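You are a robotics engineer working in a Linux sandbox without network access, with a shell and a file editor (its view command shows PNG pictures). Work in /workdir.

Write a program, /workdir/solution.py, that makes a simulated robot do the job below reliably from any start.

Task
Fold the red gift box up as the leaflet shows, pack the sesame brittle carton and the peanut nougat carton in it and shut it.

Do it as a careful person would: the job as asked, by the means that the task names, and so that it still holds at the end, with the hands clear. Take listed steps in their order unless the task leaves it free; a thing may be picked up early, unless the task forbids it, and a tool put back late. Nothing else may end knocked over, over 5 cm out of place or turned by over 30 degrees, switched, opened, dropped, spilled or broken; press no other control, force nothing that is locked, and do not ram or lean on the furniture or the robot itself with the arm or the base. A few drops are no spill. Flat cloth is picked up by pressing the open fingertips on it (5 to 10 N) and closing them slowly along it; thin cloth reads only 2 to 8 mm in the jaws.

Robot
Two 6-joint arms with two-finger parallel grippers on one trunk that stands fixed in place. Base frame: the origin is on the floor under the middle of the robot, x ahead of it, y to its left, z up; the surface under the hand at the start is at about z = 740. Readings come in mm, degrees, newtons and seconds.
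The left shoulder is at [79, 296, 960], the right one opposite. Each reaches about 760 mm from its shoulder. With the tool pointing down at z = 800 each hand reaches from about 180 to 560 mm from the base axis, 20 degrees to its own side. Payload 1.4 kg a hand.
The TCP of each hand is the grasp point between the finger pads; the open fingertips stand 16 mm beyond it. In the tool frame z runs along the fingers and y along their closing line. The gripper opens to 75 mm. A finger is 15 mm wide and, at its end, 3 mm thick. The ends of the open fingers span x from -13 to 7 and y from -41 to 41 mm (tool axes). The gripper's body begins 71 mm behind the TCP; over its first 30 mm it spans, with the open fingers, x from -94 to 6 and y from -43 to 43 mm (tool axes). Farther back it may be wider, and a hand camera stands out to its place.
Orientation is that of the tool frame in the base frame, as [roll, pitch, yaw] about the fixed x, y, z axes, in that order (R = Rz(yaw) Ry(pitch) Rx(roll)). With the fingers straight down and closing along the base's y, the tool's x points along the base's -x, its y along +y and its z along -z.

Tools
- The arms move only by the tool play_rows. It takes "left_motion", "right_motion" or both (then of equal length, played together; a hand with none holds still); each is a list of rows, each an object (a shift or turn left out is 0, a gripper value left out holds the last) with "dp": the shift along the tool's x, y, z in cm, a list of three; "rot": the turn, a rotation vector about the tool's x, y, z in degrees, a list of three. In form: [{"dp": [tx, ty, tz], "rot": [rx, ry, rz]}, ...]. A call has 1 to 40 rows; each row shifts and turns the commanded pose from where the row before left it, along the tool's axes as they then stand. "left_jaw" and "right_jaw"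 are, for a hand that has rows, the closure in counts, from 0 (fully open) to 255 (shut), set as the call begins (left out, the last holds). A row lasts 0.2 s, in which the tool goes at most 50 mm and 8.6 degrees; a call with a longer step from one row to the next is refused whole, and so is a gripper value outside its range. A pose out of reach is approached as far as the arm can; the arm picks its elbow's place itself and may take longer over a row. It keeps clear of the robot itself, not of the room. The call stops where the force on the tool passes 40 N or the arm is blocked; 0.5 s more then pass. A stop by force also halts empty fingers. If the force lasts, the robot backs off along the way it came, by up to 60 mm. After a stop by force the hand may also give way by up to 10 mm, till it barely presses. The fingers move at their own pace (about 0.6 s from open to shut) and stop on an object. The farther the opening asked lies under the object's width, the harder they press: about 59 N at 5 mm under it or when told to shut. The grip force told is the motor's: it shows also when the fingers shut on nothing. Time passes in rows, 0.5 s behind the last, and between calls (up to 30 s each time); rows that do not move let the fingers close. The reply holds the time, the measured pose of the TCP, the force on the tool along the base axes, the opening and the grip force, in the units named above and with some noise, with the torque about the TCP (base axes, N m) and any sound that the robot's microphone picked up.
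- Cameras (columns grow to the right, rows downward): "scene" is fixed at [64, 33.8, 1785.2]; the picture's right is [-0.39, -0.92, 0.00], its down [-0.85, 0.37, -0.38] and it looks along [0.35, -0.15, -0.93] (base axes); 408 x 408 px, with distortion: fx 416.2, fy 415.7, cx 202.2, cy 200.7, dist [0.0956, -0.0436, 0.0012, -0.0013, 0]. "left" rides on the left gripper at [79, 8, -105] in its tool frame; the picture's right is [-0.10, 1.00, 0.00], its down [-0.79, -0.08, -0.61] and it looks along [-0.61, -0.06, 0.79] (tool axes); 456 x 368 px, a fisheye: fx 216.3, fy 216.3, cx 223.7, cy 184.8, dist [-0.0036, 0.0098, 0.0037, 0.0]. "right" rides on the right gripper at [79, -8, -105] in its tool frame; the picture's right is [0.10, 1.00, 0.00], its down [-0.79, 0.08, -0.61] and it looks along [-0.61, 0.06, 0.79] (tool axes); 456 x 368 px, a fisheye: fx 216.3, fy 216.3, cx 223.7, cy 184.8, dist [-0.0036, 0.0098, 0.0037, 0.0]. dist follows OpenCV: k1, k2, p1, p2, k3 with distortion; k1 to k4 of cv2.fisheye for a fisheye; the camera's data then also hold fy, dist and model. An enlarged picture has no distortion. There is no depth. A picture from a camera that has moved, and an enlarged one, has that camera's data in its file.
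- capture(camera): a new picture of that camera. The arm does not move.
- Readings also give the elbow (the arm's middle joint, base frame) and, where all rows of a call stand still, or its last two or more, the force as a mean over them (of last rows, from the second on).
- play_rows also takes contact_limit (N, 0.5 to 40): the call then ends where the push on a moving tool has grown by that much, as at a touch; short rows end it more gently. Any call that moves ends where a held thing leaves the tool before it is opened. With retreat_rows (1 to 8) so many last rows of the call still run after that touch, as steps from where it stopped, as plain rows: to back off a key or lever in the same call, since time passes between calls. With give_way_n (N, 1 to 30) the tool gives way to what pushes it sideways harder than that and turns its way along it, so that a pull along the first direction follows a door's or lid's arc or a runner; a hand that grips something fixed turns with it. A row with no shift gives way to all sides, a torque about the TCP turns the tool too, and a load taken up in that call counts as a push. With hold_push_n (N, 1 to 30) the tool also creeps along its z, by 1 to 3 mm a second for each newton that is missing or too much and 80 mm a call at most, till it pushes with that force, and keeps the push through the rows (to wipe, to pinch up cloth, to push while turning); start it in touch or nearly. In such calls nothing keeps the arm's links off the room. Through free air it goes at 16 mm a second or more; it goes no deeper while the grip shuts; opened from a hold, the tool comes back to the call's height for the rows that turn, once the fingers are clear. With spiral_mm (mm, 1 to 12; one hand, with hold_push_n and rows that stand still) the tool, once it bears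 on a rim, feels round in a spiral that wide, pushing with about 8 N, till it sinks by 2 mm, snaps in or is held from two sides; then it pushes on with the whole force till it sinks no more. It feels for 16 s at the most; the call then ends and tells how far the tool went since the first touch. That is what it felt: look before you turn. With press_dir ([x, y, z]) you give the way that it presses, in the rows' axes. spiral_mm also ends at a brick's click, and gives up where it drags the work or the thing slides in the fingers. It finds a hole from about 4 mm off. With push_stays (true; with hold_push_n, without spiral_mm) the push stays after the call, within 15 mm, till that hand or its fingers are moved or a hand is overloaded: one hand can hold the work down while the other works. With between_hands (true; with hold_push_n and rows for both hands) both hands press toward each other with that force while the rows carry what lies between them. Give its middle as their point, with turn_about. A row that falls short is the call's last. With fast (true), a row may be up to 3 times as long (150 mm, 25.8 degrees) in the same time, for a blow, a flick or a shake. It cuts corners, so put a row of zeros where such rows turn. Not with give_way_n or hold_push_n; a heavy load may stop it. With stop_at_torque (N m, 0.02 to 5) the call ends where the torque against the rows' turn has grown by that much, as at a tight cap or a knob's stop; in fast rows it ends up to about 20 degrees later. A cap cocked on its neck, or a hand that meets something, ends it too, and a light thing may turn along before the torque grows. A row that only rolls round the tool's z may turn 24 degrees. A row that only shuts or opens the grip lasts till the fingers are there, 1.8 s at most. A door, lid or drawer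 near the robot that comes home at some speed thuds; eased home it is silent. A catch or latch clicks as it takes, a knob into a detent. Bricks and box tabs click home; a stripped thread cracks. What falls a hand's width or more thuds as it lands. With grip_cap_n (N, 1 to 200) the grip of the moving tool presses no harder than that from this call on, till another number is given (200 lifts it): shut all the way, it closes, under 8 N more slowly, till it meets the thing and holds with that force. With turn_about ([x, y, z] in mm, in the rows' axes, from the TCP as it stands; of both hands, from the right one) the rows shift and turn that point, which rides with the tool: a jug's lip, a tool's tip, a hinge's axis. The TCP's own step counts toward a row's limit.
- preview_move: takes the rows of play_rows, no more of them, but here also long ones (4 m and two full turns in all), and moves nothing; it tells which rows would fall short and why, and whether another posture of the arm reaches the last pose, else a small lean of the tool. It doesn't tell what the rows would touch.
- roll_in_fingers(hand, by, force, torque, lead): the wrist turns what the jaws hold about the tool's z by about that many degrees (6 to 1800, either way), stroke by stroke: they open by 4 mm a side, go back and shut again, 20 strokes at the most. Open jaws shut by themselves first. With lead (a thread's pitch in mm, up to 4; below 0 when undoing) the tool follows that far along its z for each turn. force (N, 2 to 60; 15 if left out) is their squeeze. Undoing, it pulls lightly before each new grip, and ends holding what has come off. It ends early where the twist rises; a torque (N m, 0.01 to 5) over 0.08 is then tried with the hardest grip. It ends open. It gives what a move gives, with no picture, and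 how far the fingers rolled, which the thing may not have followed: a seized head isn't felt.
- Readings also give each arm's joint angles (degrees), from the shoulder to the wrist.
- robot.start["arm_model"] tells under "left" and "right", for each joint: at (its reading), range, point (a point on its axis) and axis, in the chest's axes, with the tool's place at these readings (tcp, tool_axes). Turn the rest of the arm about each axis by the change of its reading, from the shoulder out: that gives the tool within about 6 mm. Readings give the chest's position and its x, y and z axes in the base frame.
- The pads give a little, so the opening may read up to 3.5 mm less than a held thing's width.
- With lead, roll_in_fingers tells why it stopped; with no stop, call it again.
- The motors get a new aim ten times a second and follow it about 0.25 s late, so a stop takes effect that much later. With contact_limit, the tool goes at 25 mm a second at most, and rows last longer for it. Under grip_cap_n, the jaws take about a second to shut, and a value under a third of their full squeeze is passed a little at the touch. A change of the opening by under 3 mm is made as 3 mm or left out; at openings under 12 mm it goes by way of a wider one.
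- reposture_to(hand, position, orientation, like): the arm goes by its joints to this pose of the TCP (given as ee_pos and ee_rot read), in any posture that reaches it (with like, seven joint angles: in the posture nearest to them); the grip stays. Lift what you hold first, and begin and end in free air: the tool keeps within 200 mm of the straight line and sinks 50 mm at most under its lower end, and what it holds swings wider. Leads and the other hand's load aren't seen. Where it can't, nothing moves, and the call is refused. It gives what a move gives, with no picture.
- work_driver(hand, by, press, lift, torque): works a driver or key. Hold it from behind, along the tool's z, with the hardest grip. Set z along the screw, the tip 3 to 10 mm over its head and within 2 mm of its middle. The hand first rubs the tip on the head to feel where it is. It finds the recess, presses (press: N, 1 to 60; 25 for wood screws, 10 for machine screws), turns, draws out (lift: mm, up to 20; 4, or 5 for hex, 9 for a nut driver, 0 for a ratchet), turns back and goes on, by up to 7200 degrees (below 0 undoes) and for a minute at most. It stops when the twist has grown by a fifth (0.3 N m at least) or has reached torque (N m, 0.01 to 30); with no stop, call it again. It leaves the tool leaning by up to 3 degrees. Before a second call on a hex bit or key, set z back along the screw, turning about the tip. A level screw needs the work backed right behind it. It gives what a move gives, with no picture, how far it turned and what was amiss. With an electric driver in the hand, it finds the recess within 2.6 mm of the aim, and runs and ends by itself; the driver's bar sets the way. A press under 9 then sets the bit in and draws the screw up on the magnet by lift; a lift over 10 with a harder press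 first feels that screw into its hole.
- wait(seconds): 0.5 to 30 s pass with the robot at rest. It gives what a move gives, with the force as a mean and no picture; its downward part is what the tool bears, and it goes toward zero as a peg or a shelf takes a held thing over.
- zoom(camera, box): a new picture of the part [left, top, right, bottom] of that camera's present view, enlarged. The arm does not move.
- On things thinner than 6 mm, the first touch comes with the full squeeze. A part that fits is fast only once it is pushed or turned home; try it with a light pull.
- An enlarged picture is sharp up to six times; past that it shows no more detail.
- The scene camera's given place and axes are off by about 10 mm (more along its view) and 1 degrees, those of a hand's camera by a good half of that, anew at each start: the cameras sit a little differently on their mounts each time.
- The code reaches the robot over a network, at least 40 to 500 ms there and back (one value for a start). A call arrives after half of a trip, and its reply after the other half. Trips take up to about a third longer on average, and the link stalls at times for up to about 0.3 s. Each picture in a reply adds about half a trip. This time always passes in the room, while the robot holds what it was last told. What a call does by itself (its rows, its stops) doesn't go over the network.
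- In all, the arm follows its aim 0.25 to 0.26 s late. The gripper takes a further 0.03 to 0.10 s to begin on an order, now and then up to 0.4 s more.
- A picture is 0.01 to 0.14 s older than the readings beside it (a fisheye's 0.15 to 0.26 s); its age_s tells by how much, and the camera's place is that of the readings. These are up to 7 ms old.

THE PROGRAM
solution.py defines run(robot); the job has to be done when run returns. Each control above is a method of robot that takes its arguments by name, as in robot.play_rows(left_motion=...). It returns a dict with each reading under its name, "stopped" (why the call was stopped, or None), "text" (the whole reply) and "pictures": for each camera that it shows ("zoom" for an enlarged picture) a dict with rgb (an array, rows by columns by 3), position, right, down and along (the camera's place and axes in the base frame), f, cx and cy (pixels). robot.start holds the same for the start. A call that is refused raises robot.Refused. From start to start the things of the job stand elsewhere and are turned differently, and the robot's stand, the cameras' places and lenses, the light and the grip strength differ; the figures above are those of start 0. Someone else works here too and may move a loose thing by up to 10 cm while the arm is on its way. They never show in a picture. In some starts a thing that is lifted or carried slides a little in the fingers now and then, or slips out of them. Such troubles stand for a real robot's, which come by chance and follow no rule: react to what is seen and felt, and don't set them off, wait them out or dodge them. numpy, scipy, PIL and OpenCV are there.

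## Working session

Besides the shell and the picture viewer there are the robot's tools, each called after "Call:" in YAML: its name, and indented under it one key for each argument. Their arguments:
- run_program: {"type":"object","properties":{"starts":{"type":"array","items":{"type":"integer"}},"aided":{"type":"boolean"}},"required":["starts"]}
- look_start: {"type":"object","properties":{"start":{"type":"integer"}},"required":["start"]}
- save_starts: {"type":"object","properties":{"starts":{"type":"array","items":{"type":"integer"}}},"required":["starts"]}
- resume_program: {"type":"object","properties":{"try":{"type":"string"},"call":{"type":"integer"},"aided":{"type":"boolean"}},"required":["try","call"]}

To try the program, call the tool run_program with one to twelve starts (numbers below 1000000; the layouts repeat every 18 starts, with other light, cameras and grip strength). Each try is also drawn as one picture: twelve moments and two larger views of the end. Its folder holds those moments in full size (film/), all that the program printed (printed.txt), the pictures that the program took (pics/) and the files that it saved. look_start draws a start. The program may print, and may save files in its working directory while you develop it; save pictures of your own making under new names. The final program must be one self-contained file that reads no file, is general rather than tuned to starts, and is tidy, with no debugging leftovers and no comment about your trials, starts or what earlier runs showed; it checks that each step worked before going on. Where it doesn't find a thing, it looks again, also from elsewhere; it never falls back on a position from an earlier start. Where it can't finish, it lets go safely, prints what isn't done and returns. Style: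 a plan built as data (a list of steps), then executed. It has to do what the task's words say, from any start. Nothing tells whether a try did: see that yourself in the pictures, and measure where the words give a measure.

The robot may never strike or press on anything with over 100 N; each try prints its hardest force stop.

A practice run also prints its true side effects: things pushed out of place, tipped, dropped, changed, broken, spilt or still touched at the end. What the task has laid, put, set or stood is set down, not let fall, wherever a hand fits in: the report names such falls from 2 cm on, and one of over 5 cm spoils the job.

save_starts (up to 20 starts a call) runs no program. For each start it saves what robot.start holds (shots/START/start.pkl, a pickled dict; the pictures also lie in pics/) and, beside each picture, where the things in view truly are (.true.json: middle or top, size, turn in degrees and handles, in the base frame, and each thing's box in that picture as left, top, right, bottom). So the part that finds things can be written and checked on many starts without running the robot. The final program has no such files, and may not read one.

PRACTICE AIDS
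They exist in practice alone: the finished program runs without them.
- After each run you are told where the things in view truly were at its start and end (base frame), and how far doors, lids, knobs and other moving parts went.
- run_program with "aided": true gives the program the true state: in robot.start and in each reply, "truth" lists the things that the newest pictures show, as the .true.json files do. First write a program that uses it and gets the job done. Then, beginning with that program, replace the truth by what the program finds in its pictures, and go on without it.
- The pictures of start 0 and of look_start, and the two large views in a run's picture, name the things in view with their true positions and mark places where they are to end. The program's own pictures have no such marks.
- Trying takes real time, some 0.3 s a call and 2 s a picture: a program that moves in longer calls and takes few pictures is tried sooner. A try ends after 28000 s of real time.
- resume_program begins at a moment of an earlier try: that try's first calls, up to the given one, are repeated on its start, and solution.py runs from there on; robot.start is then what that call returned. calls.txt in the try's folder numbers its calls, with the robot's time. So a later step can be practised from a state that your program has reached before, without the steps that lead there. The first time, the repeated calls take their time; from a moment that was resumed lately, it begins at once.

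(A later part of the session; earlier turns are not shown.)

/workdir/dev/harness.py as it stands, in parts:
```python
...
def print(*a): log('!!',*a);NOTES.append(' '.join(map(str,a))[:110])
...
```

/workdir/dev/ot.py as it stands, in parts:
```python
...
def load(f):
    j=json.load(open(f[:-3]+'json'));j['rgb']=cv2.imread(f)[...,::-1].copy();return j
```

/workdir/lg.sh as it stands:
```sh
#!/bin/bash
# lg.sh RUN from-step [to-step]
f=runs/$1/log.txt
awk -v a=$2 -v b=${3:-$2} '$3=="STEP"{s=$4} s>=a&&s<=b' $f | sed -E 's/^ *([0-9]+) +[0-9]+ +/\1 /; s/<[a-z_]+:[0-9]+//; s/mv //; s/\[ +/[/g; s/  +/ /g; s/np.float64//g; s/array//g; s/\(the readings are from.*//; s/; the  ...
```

View /workdir/runs/072_start2/film.png

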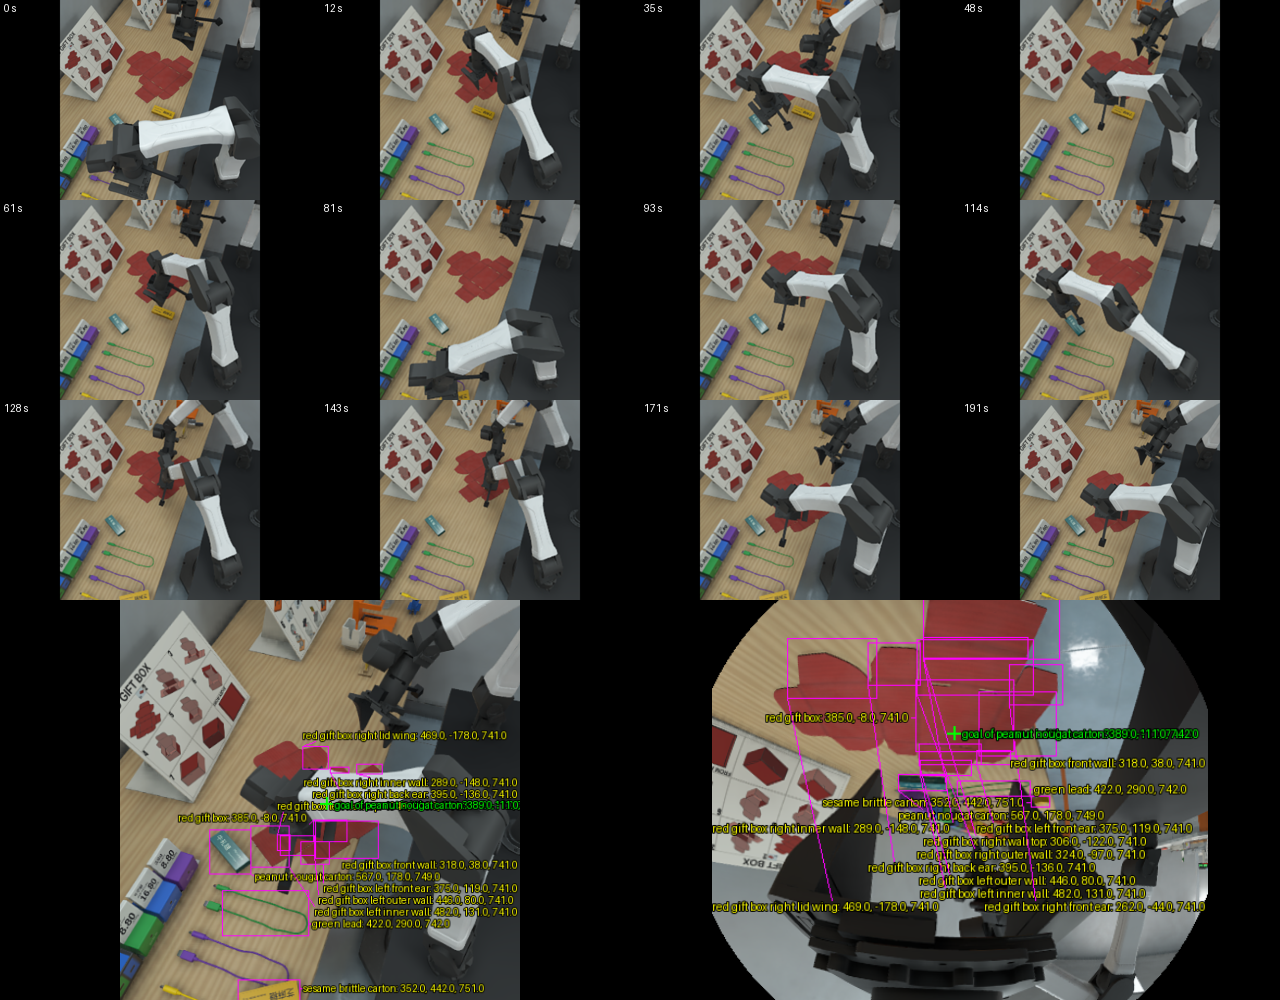

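```bash
cd /workdir; W=200 ./lg.sh 072_start2 1 | sed -n 30,75p; python3 - <<'E'
import cv2,numpy as np
ims=[cv2.resize(cv2.imread(f'runs/072_start{s}/map.png'),None,fx=2,fy=2,interpolation=0) for s in(2,1,3,5,8,13)]
cv2.imwrite('pics/m0.png',np.vstack([np.hstack(ims[:3]),np.hstack(ims[3:])]))
E
```

```text
68 carry:1321 l[-375 -35 39] d[2 -5 -8] F[0 -1 -3] o37.2 g16 
69 carry:1321 l[-396 -26 39] d[2 0 0] F[3 -9 -1] o37.2 g17 
70 carry:1321 l[-396 -26 15] d[1 -3 -3] F[1 0 0] o37.2 g17 
71 carry:1321 l[-396 -26 7] d[1 -5 -2] F[0 -4 1] o37.2 g17 
72 set_down:1331 l[-396 -26 7] d[0 -1 -5] F[0 1 0] o48.2 
73 set_down:1332 l[-396 -26 107] d[0 -2 -7] F[1 -2 1] o48.2 
74 set_down:1333 l[-396 -26 107] d[0 -2 -4] F[0 -2 0] o75.0 
75 carton find_carton:1231 peanut 1 (([574.1, 174.1, 149.2]), (18.0)) ([567.0, 178.0, 749.0], 150.0, 0)
76 clear:1373 l[-323 -166 150] d[3 -2 -2] F[-1 6 1] o75.0 
77 watch:1185 l[-246 -140 150] d[2 -1 0] F[0 2 0] o75.0 r[47 -77 150] d[-1 0 1] F[0 1 1] o75.0 
79 look arrange:1411 lr 0.99 [439.1 -197.6 245.9] (433 -195 -114) 
80 drag:1436 l[-76 -44 49] d[2 -1 0] F[0 0 1] o0.0 g43 r[75 45 48] d[1 -2 -4] F[-1 0 0] o0.0 g43 
82 look drag:1438 lr 1.00 [439.6 -198.4 245.8] (433 -195 -114) 
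83 drag:1441 l[-77 -45 13] d[2 0 0] F[0 0 1] o0.0 g43 r[74 44 12] d[1 -1 -3] F[0 0 1] o0.0 g43 
84 drag:1442 l[-77 -45 4] d[1 -1 0] F[1 3 5] o0.0 g43 r[74 44 3] d[1 0 2] F[1 0 8] o0.0 g44 
85 drag:1443 l[-67 -67 3] d[2 0 0] F[1 0 3] o0.0 g44 r[102 -20 3] d[-4 10 3] F[-1 0 3] o0.0 g43 
86 drag:1444 l[-67 -67 103] d[1 -1 -5] F[-1 -2 -2] o0.0 g44 r[102 -20 103] d[0 0 1] F[0 0 -2] o0.0 g43 
87 watch:1185 l[-217 -180 150] d[1 0 -1] F[0 2 0] o74.8 r[52 -48 150] d[-1 -1 1] F[-1 2 1] o75.0 
89 look arrange:1416 lr 0.99 [405.1 -198. 238.1] (398 -195 -122) 
91 look arrange:1411 lr 0.99 [404.8 -198. 238.1] (398 -195 -122) 
92 drag:1436 l[-73 -49 48] d[0 -1 1] F[0 0 1] o0.0 g45 r[72 49 48] d[0 -1 -2] F[0 0 1] o0.0 g45 
94 look drag:1438 lr 0.98 [405.3 -198.4 238.2] (398 -195 -122) 
95 drag:1441 l[-74 -49 12] d[2 0 1] F[0 0 0] o0.0 g45 r[72 49 12] d[2 -3 -2] F[1 -1 1] o0.0 g45 
96 drag:1442 l[-74 -49 3] d[1 -1 0] F[-2 -3 6] o0.0 g46 r[72 49 3] d[2 -3 2] F[0 -2 9] o0.0 g45 
97 drag:1443 l[-238 -159 3] d[0 5 2] F[0 1 1] o0.0 g45 r[-84 -75 3] d[-5 1 2] F[2 -2 6] o0.0 g46 
98 drag:1444 l[-238 -159 103] d[0 1 0] F[0 0 -2] o0.0 g45 r[-84 -75 103] d[2 -3 -1] F[-2 -1 -3] o0.0 g45 
99 watch:1185 l[-117 -102 150] d[0 1 1] F[-1 1 0] o75.0 r[152 30 150] d[0 0 0] F[-1 1 0] o74.8 
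101 look arrange:1416 lr 0.98 [389.5 -41.1 237.8] (382 -38 -122) 
103 look arrange:1411 lr 0.99 [389.5 -41.1 237.9] (382 -38 -122) 
104 drag:1436 l[-71 -51 48] d[1 0 0] F[0 0 2] o0.0 g46 r[72 49 48] d[0 -2 -2] F[-1 0 1] o0.0 g45 
106 look drag:1438 lr 0.99 [390.2 -41.7 238. ] (382 -38 -122) 
107 drag:1441 l[-71 -52 12] d[0 0 -1] F[0 -2 0] o0.0 g45 r[72 48 12] d[1 -2 -2] F[0 0 1] o0.0 g45 
108 drag:1442 l[-71 -52 3] d[0 0 2] F[-1 -3 10] o0.0 g45 r[72 48 3] d[0 -1 2] F[2 -2 8] o0.0 g45 
109 drag:1443 l[-112 -64 3] d[1 3 3] F[0 1 1] o0.0 g45 r[41 21 3] d[-2 3 1] F[1 0 5] o0.0 g45 
110 drag:1444 l[-112 -64 103] d[1 0 0] F[0 1 -1] o0.0 g45 r[41 21 103] d[1 -1 -1] F[-1 0 -1] o0.0 g45 
111 watch:1185 l[-117 -102 150] d[0 1 1] F[-2 1 0] o74.9 r[152 30 150] d[-1 1 1] F[-1 1 0] o75.0 
113 look arrange:1416 lr 0.99 [392.6 -11.5 234.8] (385 -8 -125) 
113 !! learn how the arms stand: there is no room for the peanut nougat carton
114 watch:1185 l[-122 -96 150] d[1 -1 -3] F[1 -2 0] o74.9 r[154 22 150] d[0 0 1] F[-2 0 0] o75.0 
116 look find_box:1220 lr 0.99 [391.9 -11.7 234.9] (385 -8 -125) 
116 !! learn how the arms stand: there is no room for the peanut nougat carton
117 watch:1185 l[-122 -96 150] d[0 0 -2] F[1 -1 -1] o74.9 r[154 22 150] d[0 0 1] F[-2 1 1] o75.0 
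119 look find_box:1220 lr 0.99 [392. -11.7 235. ] (385 -8 -125) 
119 !! learn how the arms stand: there is no room for the peanut nougat carton
120 watch:1185 l[-122 -95 150] d[0 0 -2] F[0 -1 0] o74.9 r[154 22 150] d[1 0 1] F[0 0 0] o75.0 
122 look find_box:1220 lr 0.99 [392.2 -11.6 235. ] (385 -8 -125) 
```

View /workdir/pics/m0.png

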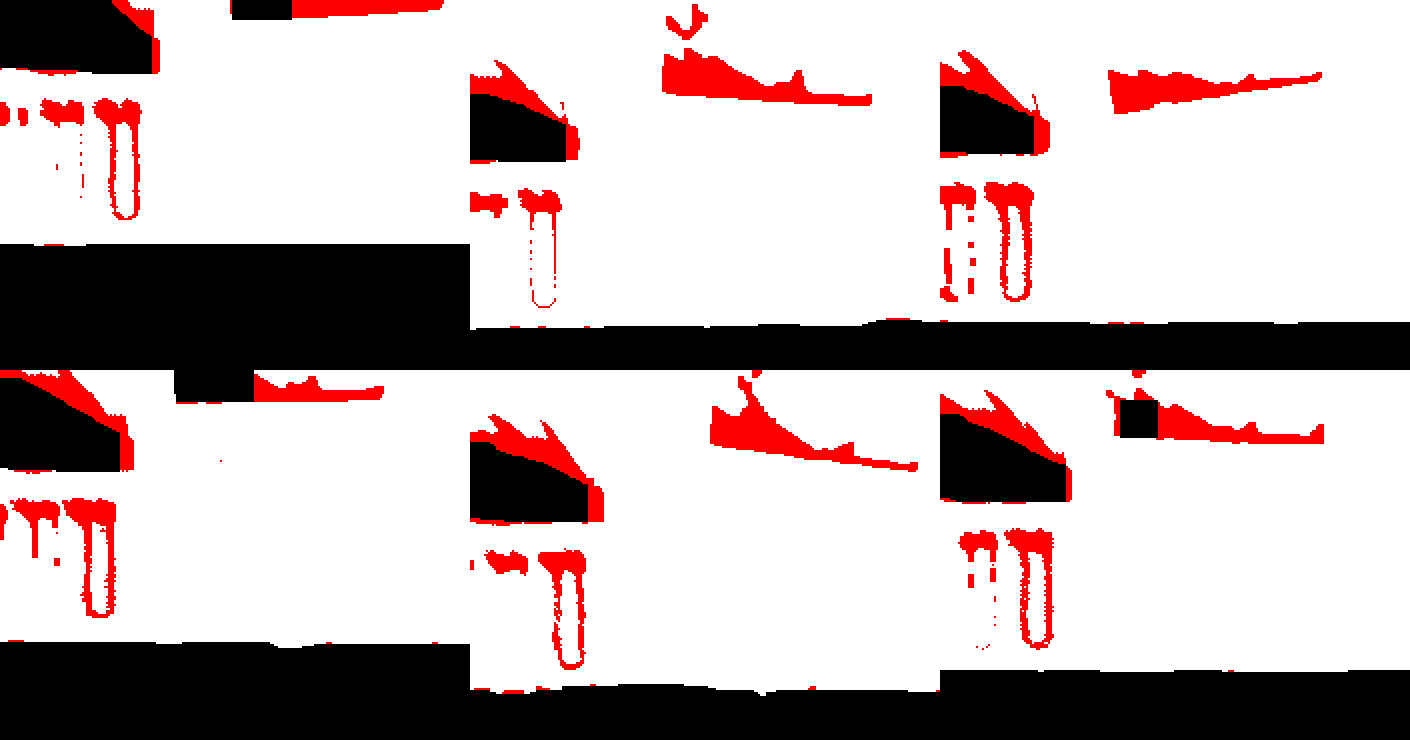

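```bash
cd /workdir; python3 - <<'E'
import json,glob,os
for s in range(18):
    T={}
    for f in glob.glob(f'shots/{s}/**/*.true.json',recursive=True):
        j=json.load(open(f));j=j if isinstance(j,list) else j.get('things',j)
        for t in j: T[t['name']]=t
    def p(n):
        t=T.get(n);return '-' if not t else '(%d %d %d)'%(*t.get('centre',t.get('top'))[:2],t.get('yaw',0))
    ck=sorted(glob.glob(f'runs/*_start{s}/ck_01.pkl'))
    print(s,'box',p('red gift box'),'ses',p('sesame brittle carton'),'pea',p('peanut nougat carton'),'green',p('green lead'),ck[-1][5:8] if ck else None)
print(list(T))
E
```

```text
0 box (400 -45 -127) ses (547 163 -32) pea (327 317 -29) green (372 440 0) 069
1 box (292 -57 -81) ses (280 253 -171) pea (453 182 -118) green - 072
2 box (433 -195 -114) ses (371 37 -6) pea (554 164 149) green (422 290 0) 072
3 box (336 -95 -116) ses (476 72 -6) pea (455 179 102) green - 072
4 box (332 -115 -51) ses (277 189 70) pea (383 208 114) green (272 340 0) None
5 box (349 -107 -79) ses (383 131 -133) pea (559 123 86) green (372 340 0) 072
6 box (289 -189 -97) ses (291 102 45) pea (467 106 11) green (322 290 0) None
7 box (437 -29 131) ses (384 239 -18) pea (538 170 22) green - 072
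8 box (258 -35 -94) ses (262 158 -119) pea (420 107 -178) green - 072
9 box (355 -129 -98) ses (377 206 6) pea (438 36 150) green - None
10 box (435 -26 158) ses (254 164 -81) pea (499 225 158) green - 072
11 box (559 -168 150) ses (372 223 133) pea (377 -1 29) green (422 340 0) None
12 box (405 -19 -76) ses (329 228 -170) pea (376 350 -132) green (372 440 0) None
13 box (319 -81 -74) ses (369 101 148) pea (555 172 89) green - 072
14 box (423 9 -83) ses (407 272 161) pea (515 231 -90) green (422 440 0) 069
15 box (343 -192 -88) ses (295 74 -57) pea (427 17 129) green - None
16 box (307 -94 -55) ses (457 134 -90) pea (363 185 -85) green - None
17 box (289 -119 -109) ses (324 192 -29) pea (545 104 67) green - None
['red gift box', 'sesame brittle carton', 'red gift box inside', 'peanut nougat carton', 'purple lead', 'purple flat plug', 'purple round plug', 'red gift box right outer wall', 'red gift box back wall', 'red gift box right back ear', 'red gift box right wall top', 'red gift box front wall', 'red gift box right front ear', 'red gift box right inner wall', 'red gift box left outer wall', 'red gift box left back ear']
```

```bash
cd /workdir; W=230 ./lg.sh 072_start7 4 | head -60
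```

```text
217 STEP 4 raise the back wall
219 look arrange:1411 lr 0.99 [361.5 -2.2 229.9] (363 2 -129) front=22/24 rw=15/16
220 drag:1436 l[-82 -29 48] d[1 -2 -3] F[0 -1 0] o0.0 g40 r[84 28 48] d[0 -1 -1] F[0 0 1] o0.0 g41 
222 look drag:1438 lr 0.99 [363.1 -2.9 229.8] (363 2 -129) front=24/24 rw=15
223 drag:1441 l[-82 -31 12] d[1 -1 -2] F[-1 0 2] o0.0 g39 r[84 26 12] d[0 -1 -1] F[0 1 2] o0.0 g41 
224 drag:1442 l[-82 -31 3] d[1 0 1] F[0 -2 7] o0.0 g39 r[84 26 3] d[1 -2 1] F[1 -1 8] o0.0 g41 
225 drag:1443 l[-59 -58 3] d[-1 4 2] F[-1 0 4] o0.0 g39 r[25 96 3] d[-8 7 1] F[-1 1 3] o0.0 g41 
226 drag:1444 l[-59 -58 103] d[-1 2 -1] F[0 0 -2] o0.0 g39 r[25 96 103] d[2 2 -2] F[0 0 -2] o0.0 g41 
227 watch:1185 l[-150 -40 150] d[1 2 -1] F[1 3 0] o74.7 r[150 -40 150] d[-1 1 0] F[-1 3 1] o74.7 
229 look arrange:1416 lr 0.99 [397.3 -0.4 270.7] (399 5 -89) front=24/24 rw=15
230 take:1291 r[260 -50 190] d[-1 -1 -2] F[-2 -4 -2] o74.7 
231 take:1292 l[-230 -50 150] d[0 -1 -3] F[0 0 1] o74.7 
232 take:1295 l[-254 -1 108] d[-1 -3 -3] F[0 2 1] o61.4 
233 carton take:1298 sesame 1 (([393. , 254. , 150.1]), (18.0)) ([392.0, 260.0, 749.0], -29.0, 0)
234 take:1295 l[-254 -1 48] d[-1 -1 -3] F[0 0 1] o61.4 
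235 carton take:1298 sesame 1 (([394.8, 253.5, 150. ]), (18.0)) ([392.0, 260.0, 749.0], -29.0, 0)
236 take:1309 l[-254 1 35] d[-2 -1 -4] F[1 2 0] o61.4 
237 take:1310 l[-254 1 7] d[-2 -3 -3] F[1 1 2] o61.4 
238 take:1312 l[-254 1 7] d[-2 -2 -3] F[0 0 3] o37.4 g16 
239 carry:1321 l[-254 1 39] d[-2 -1 -3] F[0 -3 -2] o37.4 g16 
240 carry:1321 l[-304 -1 39] d[0 -4 -3] F[0 3 -1] o37.4 g16 
241 carry:1321 l[-304 -1 15] d[0 -4 -3] F[0 0 0] o37.4 g16 
242 carry:1321 l[-304 -1 7] d[0 -3 -3] F[0 0 0] o37.4 g16 
243 set_down:1331 l[-304 -1 7] d[0 -2 -4] F[0 0 1] o48.5 
244 set_down:1332 l[-304 -1 107] d[-1 -1 -2] F[0 0 -2] o48.5 
245 set_down:1333 l[-304 -1 107] d[-1 -1 -1] F[-1 0 -1] o75.1 
246 carton find_carton:1231 sesame 1 (([390. , 303.9, -179.9]), (18.0)) ([389.0, 311.0, 749.0], 1.0, 0)
247 clear:1373 l[-230 -50 150] d[0 -1 -1] F[-1 0 -2] o75.1 
248 watch:1185 l[-150 -40 150] d[1 -1 0] F[1 2 0] o75.1 r[150 -40 150] d[-2 1 1] F[1 2 0] o74.7 
249 pin:1495 l[-48 165 11] d[-3 -3 -3] F[-1 -4 1] o75.1 
250 pin:1496 l[-44 167 3] d[-3 -2 -2] F[-2 -6 14] o74.7 
251 pinch_flat_wing:1558 r[121 166 48] d[-1 -2 -1] F[0 -4 0] o23.7 
252 look check_unmoved:1211 r 1.00 [399.2 -0.3 270.5] (399 4 -89) front=24 rw=15/16
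253 pinch_flat_wing:1560 r[117 166 17] d[2 -2 -2] F[0 -3 2] o23.7 
254 pinch_flat_wing:1561 r[103 166 11] d[-12 -4 1] F[1 1 3] o23.7 
255 pinch_flat_wing:1565 r[76 167 23] d[5 2 -3] F[1 3 0] o23.7 
256 pinch:1448 r[84 167 15] d[0 1 0] F[0 2 1] o1.5 g29 
257 unpin:1499 l[-77 145 73] d[-1 0 -5] F[3 5 -1] o75.1 
258 pin:1495 l[-179 -5 11] d[0 -2 -2] F[0 -1 2] o75.1 
259 pin:1496 l[-174 -5 4] d[-3 -3 1] F[-3 -3 21] o74.7 
260 raise_back_wall:1580 r[87 53 105] d[-16 21 23] F[-3 6 -2] o1.5 g29 
261 pinch:1448 r[87 53 105] d[-16 20 22] F[-2 5 -1] o1.5 g28 
262 bend:1506 r[89 45 106] d[-8 11 13] F[-1 3 0] o1.5 g29 
263 bend:1506 r[89 45 106] d[-8 5 10] F[-1 5 0] o1.5 g28 
264 bend:1506 r[89 45 106] d[-7 4 10] F[-1 5 1] o1.5 g29 
265 bend:1506 r[91 34 106] d[0 -8 -2] F[1 7 0] o1.5 g29 
266 bend:1506 r[92 23 103] d[0 -5 -2] F[0 4 2] o1.5 g29 
267 bend:1506 r[92 10 97] d[2 2 0] F[1 5 1] o1.5 g28 
268 bend:1506 r[92 0 90] d[3 6 2] F[2 5 2] o1.5 g29 
269 bend:1506 r[92 0 90] d[3 4 1] F[2 5 2] o1.5 g29 
270 bend:1506 r[92 -10 81] d[7 6 0] F[3 3 4] o1.5 g29 
271 bend:1506 r[92 -20 70] d[11 -3 -7] F[3 2 4] o1.5 g29 
272 bend:1506 r[92 -27 60] d[13 -6 -14] F[4 3 5] o1.5 g29 
274 raise_back_wall:1586 r[92 56 107] d[13 -24 -10] F[2 -9 0] o1.5 g28 
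275 raise_back_wall:1587 r[92 56 107] d[6 -11 -7] F[1 -4 -1] o30.3 
276 raise_back_wall:1588 r[126 54 150] d[0 -2 -2] F[0 -1 -1] o30.3 
277 unpin:1499 l[-216 -5 71] d[0 -3 0] F[0 -1 -2] o75.1 
278 watch:1185 l[-150 -40 150] d[-1 0 0] F[-1 2 0] o75.1 r[150 -40 150] d[0 1 1] F[0 3 0] o75.1 
280 look lr 0.61 [338. 11.7 251.1] (339 16 -108) front=22 back=28 lid=15/64* lbe=-38/2* rbe=-26/0* rw=4/4
282 look arrange:1411 lr 0.61 [338.2 11.7 251.1] (339 16 -108) front=22 back=28 lid=15/64* lbe=-35/2* rbe=-26/0* rw=4/4
```

```bash
cd /workdir; for s in 072_start3 072_start13 072_start5 069_start0 069_start1 069_start14; do echo == $s; W=190 ./lg.sh $s 4 | grep -E "pinch_flat|pinch:|raise_back|bend|look lr|!!|pin:1496|pin:14" | grep -v unpin | head -36; done
```

```text
== 072_start3
217 pin:1495 l[-48 165 11] d[-2 2 -2] F[-1 -2 1] o75.0 
218 pin:1496 l[-44 167 3] d[-3 0 -2] F[0 2 12] o75.0 
219 pinch_flat_wing:1558 r[121 166 48] d[1 -1 -1] F[1 -2 1] o24.6 
221 pinch_flat_wing:1560 r[117 166 17] d[0 -2 -1] F[0 0 1] o24.6 
222 pinch_flat_wing:1561 r[103 166 11] d[-6 -5 2] F[2 -3 4] o24.6 
223 pinch_flat_wing:1565 r[76 167 23] d[5 1 -1] F[2 -3 2] o24.6 
224 pinch:1448 r[84 167 15] d[1 0 2] F[1 1 2] o1.8 g9 
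226 pin:1495 l[-179 -5 11] d[0 -1 0] F[0 0 2] o75.0 
227 pin:1496 l[-174 -5 4] d[-3 -3 0] F[-2 -3 23] o74.7 
228 raise_back_wall:1580 r[87 53 105] d[-1 6 8] F[1 3 0] o1.9 g7 
229 pinch:1448 r[87 53 105] d[-2 5 9] F[0 3 1] o1.1 g57 
230 bend:1506 r[89 45 106] d[-2 5 9] F[3 2 3] o1.1 g57 
231 bend:1506 r[91 34 106] d[-3 6 12] F[1 3 4] o1.1 g57 
232 bend:1506 r[91 34 106] d[-2 2 11] F[3 3 4] o1.1 g57 
233 bend:1506 r[92 23 103] d[1 -3 8] F[3 3 5] o1.1 g56 
234 bend:1506 r[92 10 97] d[2 -16 -2] F[3 4 4] o1.1 g57 
235 bend:1506 r[92 0 90] d[3 -9 0] F[4 2 5] o1.1 g57 
236 bend:1506 r[92 -10 81] d[4 -4 3] F[8 0 10] o1.1 g57 
237 bend:1506 r[92 -20 70] d[8 -1 -1] F[8 -1 10] o1.1 g57 
238 bend:1506 r[92 -27 60] d[8 1 4] F[8 -5 15] o1.1 g57 
240 raise_back_wall:1586 r[92 56 107] d[9 -4 -2] F[2 -5 0] o1.1 g57 
241 raise_back_wall:1587 r[92 56 107] d[6 -4 0] F[0 -2 0] o30.1 
242 raise_back_wall:1588 r[126 54 150] d[3 -1 0] F[-1 0 -2] o30.1 
246 look lr 0.95 [306.8 -7.5 268.5] (315 -4 -91) front=23 lid=-18 lbe=-17/-16 rbe=-17/-16 rw=23/23
== 072_start13
305 pin:1495 l[-48 165 11] d[0 -2 0] F[-1 -3 1] o75.1 
306 pin:1496 l[-44 167 3] d[-1 -4 -4] F[1 2 11] o75.1 
307 pinch_flat_wing:1558 r[121 166 48] d[0 0 -1] F[0 -6 1] o24.1 
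309 pinch_flat_wing:1560 r[117 166 17] d[2 0 -1] F[0 1 2] o24.1 
310 pinch_flat_wing:1561 r[103 166 11] d[-5 -5 1] F[2 -1 1] o24.1 
311 pinch_flat_wing:1565 r[76 167 23] d[6 2 -3] F[3 0 2] o24.1 
312 pinch:1448 r[84 167 15] d[-1 0 0] F[0 0 2] o1.4 g20 
314 pin:1495 l[-179 -5 11] d[1 -1 -1] F[0 -1 2] o75.1 
315 pin:1496 l[-174 -5 4] d[-2 -4 0] F[-1 -1 19] o74.8 
316 raise_back_wall:1580 r[87 53 105] d[-10 14 18] F[1 6 2] o1.7 g21 
317 pinch:1448 r[87 53 105] d[-10 13 17] F[-1 3 2] o1.7 g20 
318 bend:1506 r[89 45 106] d[-2 1 6] F[0 6 1] o1.7 g20 
319 bend:1506 r[91 34 106] d[1 -2 1] F[0 5 1] o1.7 g20 
320 bend:1506 r[92 23 103] d[2 0 2] F[1 1 1] o1.7 g20 
321 bend:1506 r[92 10 97] d[5 2 1] F[2 5 1] o1.7 g20 
322 bend:1506 r[92 0 90] d[6 -1 -1] F[1 3 5] o1.7 g20 
323 bend:1506 r[92 -10 81] d[6 -3 -2] F[2 3 4] o1.7 g20 
324 bend:1506 r[92 -20 70] d[6 0 2] F[6 -6 15] o1.7 g20 
325 bend:1506 r[92 -27 60] d[5 3 4] F[10 -6 16] o1.7 g21 
326 bend:1506 r[92 -27 60] d[5 3 4] F[6 -6 14] o1.7 g20 
328 raise_back_wall:1586 r[92 56 107] d[5 -2 -2] F[2 -4 0] o1.4 g20 
329 raise_back_wall:1587 r[92 56 107] d[3 -3 -2] F[1 -2 0] o29.6 
330 raise_back_wall:1588 r[126 54 150] d[0 -1 -3] F[0 -2 -2] o29.6 
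334 look lr 0.97 [363.1 -6.1 271. ] (373 -7 -89) front=11 lid=-17 lbe=-19/-18 rbe=-18/-19 rw=23/24
== 072_start5
217 !! raise the back wall: a move fell short (stopped in row 5 (left hand): the force on the tool passed its limit at 40 N 
242 !! raise the back wall: the left hand cannot reach [581. 172. 854. 150. -19. 13.]
280 pin:1495 l[-48 165 11] d[-1 -9 1] F[-2 -6 0] o74.9 
281 pin:1496 l[-44 167 3] d[-3 -8 -2] F[-1 -4 13] o74.9 
282 pinch_flat_wing:1558 r[121 166 48] d[0 0 0] F[0 -4 2] o24.5 
284 pinch_flat_wing:1560 r[117 166 17] d[0 -2 -2] F[0 -1 1] o24.5 
285 pinch_flat_wing:1561 r[103 166 11] d[-7 -5 1] F[2 -2 3] o24.2 
286 pinch_flat_wing:1565 r[76 167 23] d[6 -1 -7] F[2 -2 1] o24.5 
287 pinch:1448 r[84 167 15] d[-1 -1 0] F[0 1 1] o1.7 g10 
289 pin:1495 l[-179 -5 11] d[-4 -3 0] F[-1 0 2] o74.9 
290 pin:1496 l[-174 -5 4] d[-5 -4 1] F[-1 -2 21] o74.6 
291 raise_back_wall:1580 r[87 53 105] d[-2 4 6] F[2 2 1] o1.9 g7 
292 pinch:1448 r[87 53 105] d[-2 3 6] F[1 1 1] o1.2 g58 
293 bend:1506 r[89 45 106] d[-4 2 7] F[1 2 2] o1.2 g58 
294 bend:1506 r[91 34 106] d[-4 1 9] F[1 1 3] o1.0 g58 
295 bend:1506 r[92 23 103] d[-3 0 10] F[2 0 4] o1.2 g58 
296 bend:1506 r[92 10 97] d[-1 -2 7] F[6 2 7] o1.2 g58 
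297 bend:1506 r[92 0 90] d[0 -8 1] F[3 2 5] o1.0 g58 
298 bend:1506 r[92 -10 81] d[0 -2 5] F[6 0 8] o1.0 g58 
299 bend:1506 r[92 -20 70] d[4 1 4] F[7 1 7] o1.2 g57 
300 bend:1506 r[92 -27 60] d[5 2 4] F[9 -5 13] o1.2 g58 
302 raise_back_wall:1586 r[92 56 107] d[6 -2 -2] F[2 -6 1] o1.0 g58 
303 raise_back_wall:1587 r[92 56 107] d[4 -1 -3] F[2 -3 1] o30.0 
304 raise_back_wall:1588 r[126 54 150] d[0 0 -2] F[-1 0 -2] o30.0 
308 look lr 0.98 [397.8 4.8 271.1] (400 7 -89) front=24 lid=-17 lbe=-24/-24 rbe=-25/-24 rw=22/23
== 069_start0
146 pin:1481 l[-48 165 11] d[0 -2 -1] F[-3 -6 1] o74.8 
147 pin:1482 l[-44 167 3] d[-3 -3 -1] F[-2 -4 13] o74.8 
148 pinch_flat_wing:1539 r[121 166 48] d[1 -4 0] F[0 -3 1] o24.0 
150 pinch_flat_wing:1541 r[117 166 17] d[2 -1 0] F[1 -3 2] o24.0 
151 pinch_flat_wing:1542 r[103 166 11] d[-5 -2 0] F[2 -2 0] o24.2 
152 pinch_flat_wing:1546 r[76 167 23] d[8 0 -3] F[2 0 1] o24.2 
153 pinch:1434 r[84 167 15] d[0 -2 1] F[0 0 0] o1.6 g19 
155 pin:1481 l[-179 -5 11] d[0 -2 -1] F[0 -1 3] o74.8 
156 pin:1482 l[-174 -5 4] d[-5 -3 1] F[-3 -4 21] o74.2 
157 raise_back_wall:1561 r[87 53 105] d[-6 10 14] F[0 5 2] o1.6 g20 
158 pinch:1434 r[87 53 105] d[-6 9 14] F[0 3 1] o1.6 g20 
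159 bend:1492 r[89 45 106] d[2 -5 1] F[0 1 0] o1.6 g20 
160 bend:1492 r[91 34 106] d[4 -3 1] F[-1 1 1] o1.6 g20 
161 bend:1492 r[92 23 103] d[4 1 2] F[1 3 2] o1.6 g20 
162 bend:1492 r[92 10 97] d[7 5 4] F[3 3 3] o1.6 g20 
163 bend:1492 r[92 10 97] d[8 3 4] F[4 3 4] o1.6 g20 
164 bend:1492 r[92 0 90] d[8 7 8] F[4 3 8] o1.6 g20 
165 bend:1492 r[92 0 90] d[8 5 7] F[4 1 8] o1.6 g21 
166 bend:1492 r[92 0 90] d[8 4 7] F[6 2 11] o1.6 g20 
167 bend:1492 r[92 -10 81] d[8 -14 -4] F[3 0 8] o1.6 g20 
168 bend:1492 r[92 -20 70] d[6 -11 -1] F[9 -8 20] o1.8 g21 
169 bend:1492 r[92 -27 60] d[5 -4 2] F[10 -7 18] o1.6 g21 
171 raise_back_wall:1567 r[92 56 107] d[5 -6 -3] F[0 -4 -2] o1.6 g20 
172 raise_back_wall:1568 r[92 56 107] d[4 -4 -3] F[0 -3 0] o29.6 
173 raise_back_wall:1569 r[126 54 150] d[1 0 0] F[-1 2 -1] o29.6 
177 look lr 0.98 [390.9 -1.6 267.7] (377 -3 -92) front=23 lid=-20 lbe=-32/-31 rbe=-32/-31 rw=20/21
== 069_start1
== 069_start14
193 pin:1481 l[-48 165 11] d[0 -2 -1] F[-2 -3 1] o75.1 
194 pin:1482 l[-44 167 3] d[-2 -2 -2] F[0 -1 13] o74.9 
195 pinch_flat_wing:1539 r[121 166 48] d[0 -2 -1] F[0 -5 0] o24.3 
197 pinch_flat_wing:1541 r[117 166 17] d[0 -4 -3] F[0 -1 2] o24.3 
198 pinch_flat_wing:1542 r[103 166 11] d[-6 -3 1] F[2 -1 1] o24.5 
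199 pinch_flat_wing:1546 r[76 167 23] d[7 1 -3] F[2 -1 2] o24.5 
200 pinch:1434 r[84 167 15] d[1 0 2] F[0 0 0] o1.8 g8 
202 pin:1481 l[-179 -5 11] d[0 0 -1] F[-1 -1 1] o75.1 
203 pin:1482 l[-174 -5 4] d[-4 0 1] F[-4 -1 23] o74.7 
204 raise_back_wall:1561 r[87 53 105] d[-2 6 10] F[-1 5 0] o2.2 g8 
205 pinch:1434 r[87 53 105] d[-2 6 10] F[1 3 2] o1.1 g54 
206 bend:1492 r[89 45 106] d[-4 4 12] F[0 2 2] o1.1 g54 
207 bend:1492 r[91 34 106] d[-4 5 14] F[2 6 4] o1.1 g54 
208 bend:1492 r[91 34 106] d[-3 2 12] F[2 2 4] o1.1 g54 
209 bend:1492 r[92 23 103] d[-1 -6 8] F[2 5 4] o1.1 g54 
210 bend:1492 r[92 10 97] d[1 -16 -3] F[4 3 4] o1.1 g53 
211 bend:1492 r[92 0 90] d[1 -9 1] F[5 2 6] o1.1 g54 
212 bend:1492 r[92 -10 81] d[3 -3 5] F[5 2 7] o1.1 g54 
213 bend:1492 r[92 -20 70] d[8 -1 -1] F[9 -2 10] o1.1 g54 
214 bend:1492 r[92 -27 60] d[7 2 3] F[10 -5 12] o1.1 g54 
216 raise_back_wall:1567 r[92 56 107] d[8 -3 -2] F[1 -5 1] o1.1 g54 
217 raise_back_wall:1568 r[92 56 107] d[6 -2 -3] F[1 -2 0] o30.1 
218 raise_back_wall:1569 r[126 54 150] d[1 0 -1] F[-1 0 -2] o30.1 
222 look lr 0.97 [393.7 10.3 271.5] (389 10 -88) front=22 lid=-17 lbe=-24/-24 rbe=-22/-24 rw=22/23
```

```bash
cd /workdir; W=250 ./lg.sh 072_start5 4 | sed -n 9,50p; echo; W=250 ./lg.sh 072_start5 5 | head -40
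```

```text
215 carton take:1298 peanut 1 (([621. , 161.5, -149.6]), (18.0)) ([622.0, 161.0, 749.0], -149.0, 0)
216 take:1309 l[-290 102 35] d[2 0 -4] F[1 -3 1] o62.9 
217 take:1310 l[-290 102 7] d[1 0 -5] F[1 -3 2] o62.9 stopped in row 5 (left hand): the force on the tool passed its limit at 40 N 
217 !! raise the back wall: a move fell short (stopped in row 5 (left hand): the force on the tool passed its limit at 40 N 
218 withdraw:1255 l[-288 102 2] d[-1 3 5] F[1 -1 1] o74.9 
219 withdraw:1259 l[-268 95 47] d[2 -3 -8] F[-2 5 -1] o74.9 
220 withdraw:1260 l[-265 85 156] d[0 0 -7] F[0 1 0] o74.9 
221 watch:1185 l[-117 -102 150] d[2 1 -1] F[-1 2 0] o74.9 r[152 31 150] d[2 2 0] F[-1 1 1] o74.6 
225 look find_box:1220 lr 0.99 [362.7 -1.6 231.6] (364 -1 -128) front=22/24 rw=10/11
226 take:1291 r[255 71 190] d[0 1 -1] F[0 -1 -1] o74.6 
227 take:1292 l[-184 -147 150] d[1 0 -3] F[1 -1 0] o74.9 
228 take:1295 l[-289 102 108] d[2 -1 -6] F[-2 1 0] o62.9 
229 carton take:1298 peanut 1 (([621.4, 161.5, -149.5]), (18.0)) ([622.0, 161.0, 749.0], -149.0, 0)
230 take:1295 l[-289 102 48] d[0 2 12] F[2 -2 1] o62.9 
231 carton take:1298 peanut 1 (([621.3, 162. , -149.5]), (18.0)) ([622.0, 161.0, 749.0], -149.0, 0)
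232 take:1309 l[-290 101 35] d[3 -4 -5] F[-2 6 0] o62.9 
233 take:1310 l[-290 101 7] d[3 -3 -2] F[-1 2 1] o62.9 
234 take:1312 l[-290 101 7] d[2 -2 -5] F[-1 0 1] o37.2 g16 
235 carry:1321 l[-290 101 39] d[3 -6 -5] F[-2 6 -2] o37.2 g16 
236 carry:1321 l[-289 105 39] d[4 -10 -12] F[2 -4 -1] o37.2 g16 
237 carry:1321 l[-289 105 15] d[2 -5 -6] F[-1 4 -1] o37.2 g17 
238 carry:1321 l[-289 105 7] d[1 -3 -2] F[2 -3 0] o37.2 g16 
239 set_down:1331 l[-289 105 7] d[0 -3 -5] F[-2 4 2] o48.2 
240 set_down:1332 l[-289 105 107] d[2 -6 -5] F[-2 4 -1] o48.2 
241 set_down:1333 l[-289 105 107] d[2 -5 -2] F[-1 4 0] o74.9 
242 carton find_carton:1231 peanut 1 (([620.7, 162.4, 147.7]), (18.0)) ([625.0, 162.0, 749.0], 149.0, 0)
242 !! raise the back wall: the left hand cannot reach [581. 172. 854. 150. -19. 13.]
243 withdraw:1255 l[-289 105 107] d[2 -6 -3] F[-2 4 -1] o74.9 
244 withdraw:1259 l[-286 84 152] d[1 -4 -4] F[0 1 0] o74.9 
245 withdraw:1260 l[-286 84 160] d[0 -2 7] F[2 -6 -2] o74.9 
246 watch:1185 l[-117 -102 150] d[-1 -3 2] F[-1 2 0] o74.9 r[152 31 150] d[0 -1 1] F[0 1 0] o74.6 
248 look find_box:1220 lr 0.99 [362. -1.5 231.7] (364 -1 -128) front=22/24 rw=10/11
250 look arrange:1411 lr 0.99 [362.1 -1.6 231.6] (364 -1 -128) front=22/24 rw=11/11
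251 drag:1436 l[-83 -28 48] d[3 -6 -2] F[-1 -1 1] o0.0 g44 r[84 26 48] d[3 0 -1] F[0 -1 2] o0.0 g42 
253 look drag:1438 lr 0.97 [363.6 -2.5 231.7] (364 -1 -128) front=24/24 rw=10
254 drag:1441 l[-82 -30 12] d[3 -8 0] F[0 0 1] o0.0 g44 r[84 25 12] d[4 -2 -2] F[1 0 1] o0.0 g41 
255 drag:1442 l[-82 -30 3] d[2 -8 1] F[0 -3 7] o0.0 g43 r[84 25 3] d[3 -1 2] F[5 1 9] o0.0 g41 
256 drag:1443 l[-62 -56 3] d[2 -5 2] F[-2 -1 3] o0.0 g44 r[29 94 3] d[-10 7 1] F[-1 0 3] o0.0 g41 
257 drag:1444 l[-62 -56 103] d[1 -6 1] F[2 -2 -1] o0.0 g44 r[29 94 103] d[-1 2 -1] F[0 -1 -1] o0.0 g42 
258 watch:1185 l[-150 -40 150] d[-3 -3 4] F[2 2 0] o74.9 r[150 -40 150] d[-1 3 -2] F[-1 1 0] o74.9 
260 look arrange:1416 lr 0.99 [397.6 5. 271.3] (399 6 -89) front=24/24 rw=11
261 take:1291 r[260 -50 190] d[-1 0 -4] F[0 -1 0] o74.9 

308 STEP 5 raise the front wall
309 pin:1495 l[-179 -5 11] d[-3 -5 0] F[0 -1 2] o74.9 
310 pin:1496 l[-174 -5 4] d[-7 -6 0] F[-2 -4 21] o74.6 
311 look check_unmoved:1211 r 0.99 [398.4 4.6 271. ] (400 6 -89) front=24 lid=-17 lbe=-24/-24 rbe=-24 rw=22/23
312 raise_front_wall:1596 r[30 -119 9] d[2 -2 -1] F[2 -1 1] o0.0 g41 
313 raise_front_wall:1597 r[30 -40 45] d[13 3 -3] F[5 -4 1] o0.0 g42 
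314 bend:1506 r[30 -29 40] d[15 1 -4] F[4 -4 1] o0.0 g41 
315 bend:1506 r[30 -21 34] d[12 -2 -5] F[3 -4 2] o0.0 g41 
316 bend:1506 r[30 -16 28] d[11 -6 -7] F[1 -2 2] o0.0 g41 
318 raise_front_wall:1600 r[40 -80 110] d[-1 0 -2] F[0 2 -2] o0.0 g42 
319 unpin:1499 l[-216 -5 71] d[-4 -3 1] F[1 2 -2] o74.9 
320 watch:1185 l[-150 -40 150] d[-1 -2 4] F[0 3 1] o74.9 r[150 -40 150] d[2 1 -1] F[0 -3 -1] o74.9 
322 look lr 0.98 [464.6 6.7 289.7] (467 9 -70) front=28/28 back=87 lid=-19 lbe=-24/-24 rbe=-25 rw=21/23
324 look arrange:1411 lr 0.98 [464.6 6.7 289.7] (467 9 -70) front=28/28 back=86 lid=-19 lbe=-24/-24 rbe=-25 rw=21/23
325 drag:1436 l[-174 -18 48] d[-8 -4 1] F[1 0 0] o0.0 g40 r[175 -11 48] d[-1 -3 -1] F[0 -1 2] o0.0 g39 
327 look drag:1438 lr 0.97 [464.6 6.7 289.6] (467 9 -70) front=28 back=86 lid=-18 lbe=-24/-24 rbe=-25/-24 rw=22/23
328 drag:1441 l[-174 -18 12] d[-6 -1 0] F[1 1 0] o0.0 g40 r[175 -11 12] d[0 -2 -1] F[-1 0 2] o0.0 g40 
329 drag:1442 l[-174 -18 3] d[-7 -2 2] F[0 0 8] o0.0 g40 r[175 -11 3] d[0 -3 0] F[0 -1 5] o0.0 g40 
330 drag:1443 l[-194 -27 3] d[0 1 2] F[-1 -1 1] o0.0 g41 r[133 -144 3] d[15 42 1] F[0 -1 1] o0.0 stopped in row 12 (right hand): the force on the tool passed its limit at 40 N 
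330 !! raise the front wall: a move fell short (stopped in row 12 (right hand): the force on the tool passed its limit at 40 N 
331 withdraw:1255 l[-195 -25 6] d[-1 -5 1] F[0 -1 4] o19.7 r[146 -102 4] d[-2 -4 1] F[0 0 3] o19.7 
332 withdraw:1259 l[-217 -17 50] d[-1 -3 -1] F[0 1 -1] o19.9 
333 withdraw:1260 l[-217 -17 160] d[2 0 0] F[0 1 -1] o19.9 
334 withdraw:1259 r[169 -109 48] d[-1 1 -2] F[0 0 -2] o19.9 
335 withdraw:1260 r[169 -109 160] d[-1 0 -3] F[-1 0 -2] o19.9 
336 watch:1185 l[-169 -62 150] d[1 0 3] F[1 2 0] o74.4 r[128 -102 150] d[0 -1 -3] F[1 2 0] o74.9 
340 look find_box:1220 lr 0.96 [438.2 7.4 282.4] (440 9 -77) front=28 back=84 lid=-20 lbe=-24/-24 rbe=-24/-24 rw=22/23
342 look arrange:1411 lr 0.98 [438.1 7.6 282.5] (440 9 -77) front=28 back=84 lid=-20 lbe=-24/-24 rbe=-24/-24 rw=22/23
343 drag:1436 l[-174 -17 48] d[-2 -1 -2] F[0 0 1] o0.0 g45 r[173 -15 48] d[1 0 0] F[0 1 0] o0.0 g45 
345 look drag:1438 lr 0.95 [438.9 7.5 282.4] (440 9 -77) front=27 back=83 lid=-20 lbe=-24/-24 rbe=-24/-24 rw=22/23
346 drag:1441 l[-174 -18 12] d[-1 -1 -2] F[0 0 2] o0.0 g45 r[173 -15 12] d[1 0 0] F[0 1 1] o0.0 g45 
347 drag:1442 l[-174 -18 3] d[-1 -2 1] F[-2 -3 10] o0.0 g45 r[173 -15 3] d[1 -1 1] F[-1 -1 8] o0.0 g44 
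348 drag:1443 l[-183 -26 3] d[1 -1 2] F[0 -1 4] o0.0 g45 r[155 -101 3] d[3 4 0] F[0 0 1] o0.0 g44 
349 drag:1444 l[-183 -26 103] d[-1 -2 -1] F[0 -1 -2] o0.0 g44 r[155 -101 103] d[0 2 -2] F[1 0 -1] o0.0 g44 
350 watch:1185 l[-150 -40 150] d[2 0 2] F[0 3 1] o74.9 r[150 -40 150] d[-1 1 -2] F[0 2 0] o74.9 
352 look arrange:1416 lr 0.97 [415.2 7.7 277.7] (418 10 -82) front=28/27 back=82 lid=-20 lbe=-24/-24 rbe=-24 rw=22/23
354 look arrange:1411 lr 0.97 [415.2 7.6 277.7] (418 10 -82) front=28/27 back=82 lid=-21 lbe=-24/-24 rbe=-24 rw=23/23
355 drag:1436 l[-174 -17 48] d[-1 -2 1] F[-1 0 2] o0.0 g45 r[173 -15 48] d[3 -2 -1] F[0 0 1] o0.0 g44 
357 look drag:1438 lr 0.95 [416.3 7.2 277.7] (418 10 -82) front=27 back=81 lid=-21 lbe=-24/-24 rbe=-24/-24 rw=22/23
358 drag:1441 l[-174 -18 12] d[-3 -1 -1] F[1 1 0] o0.0 g44 r[173 -16 12] d[2 -1 0] F[0 0 2] o0.0 g44 
```

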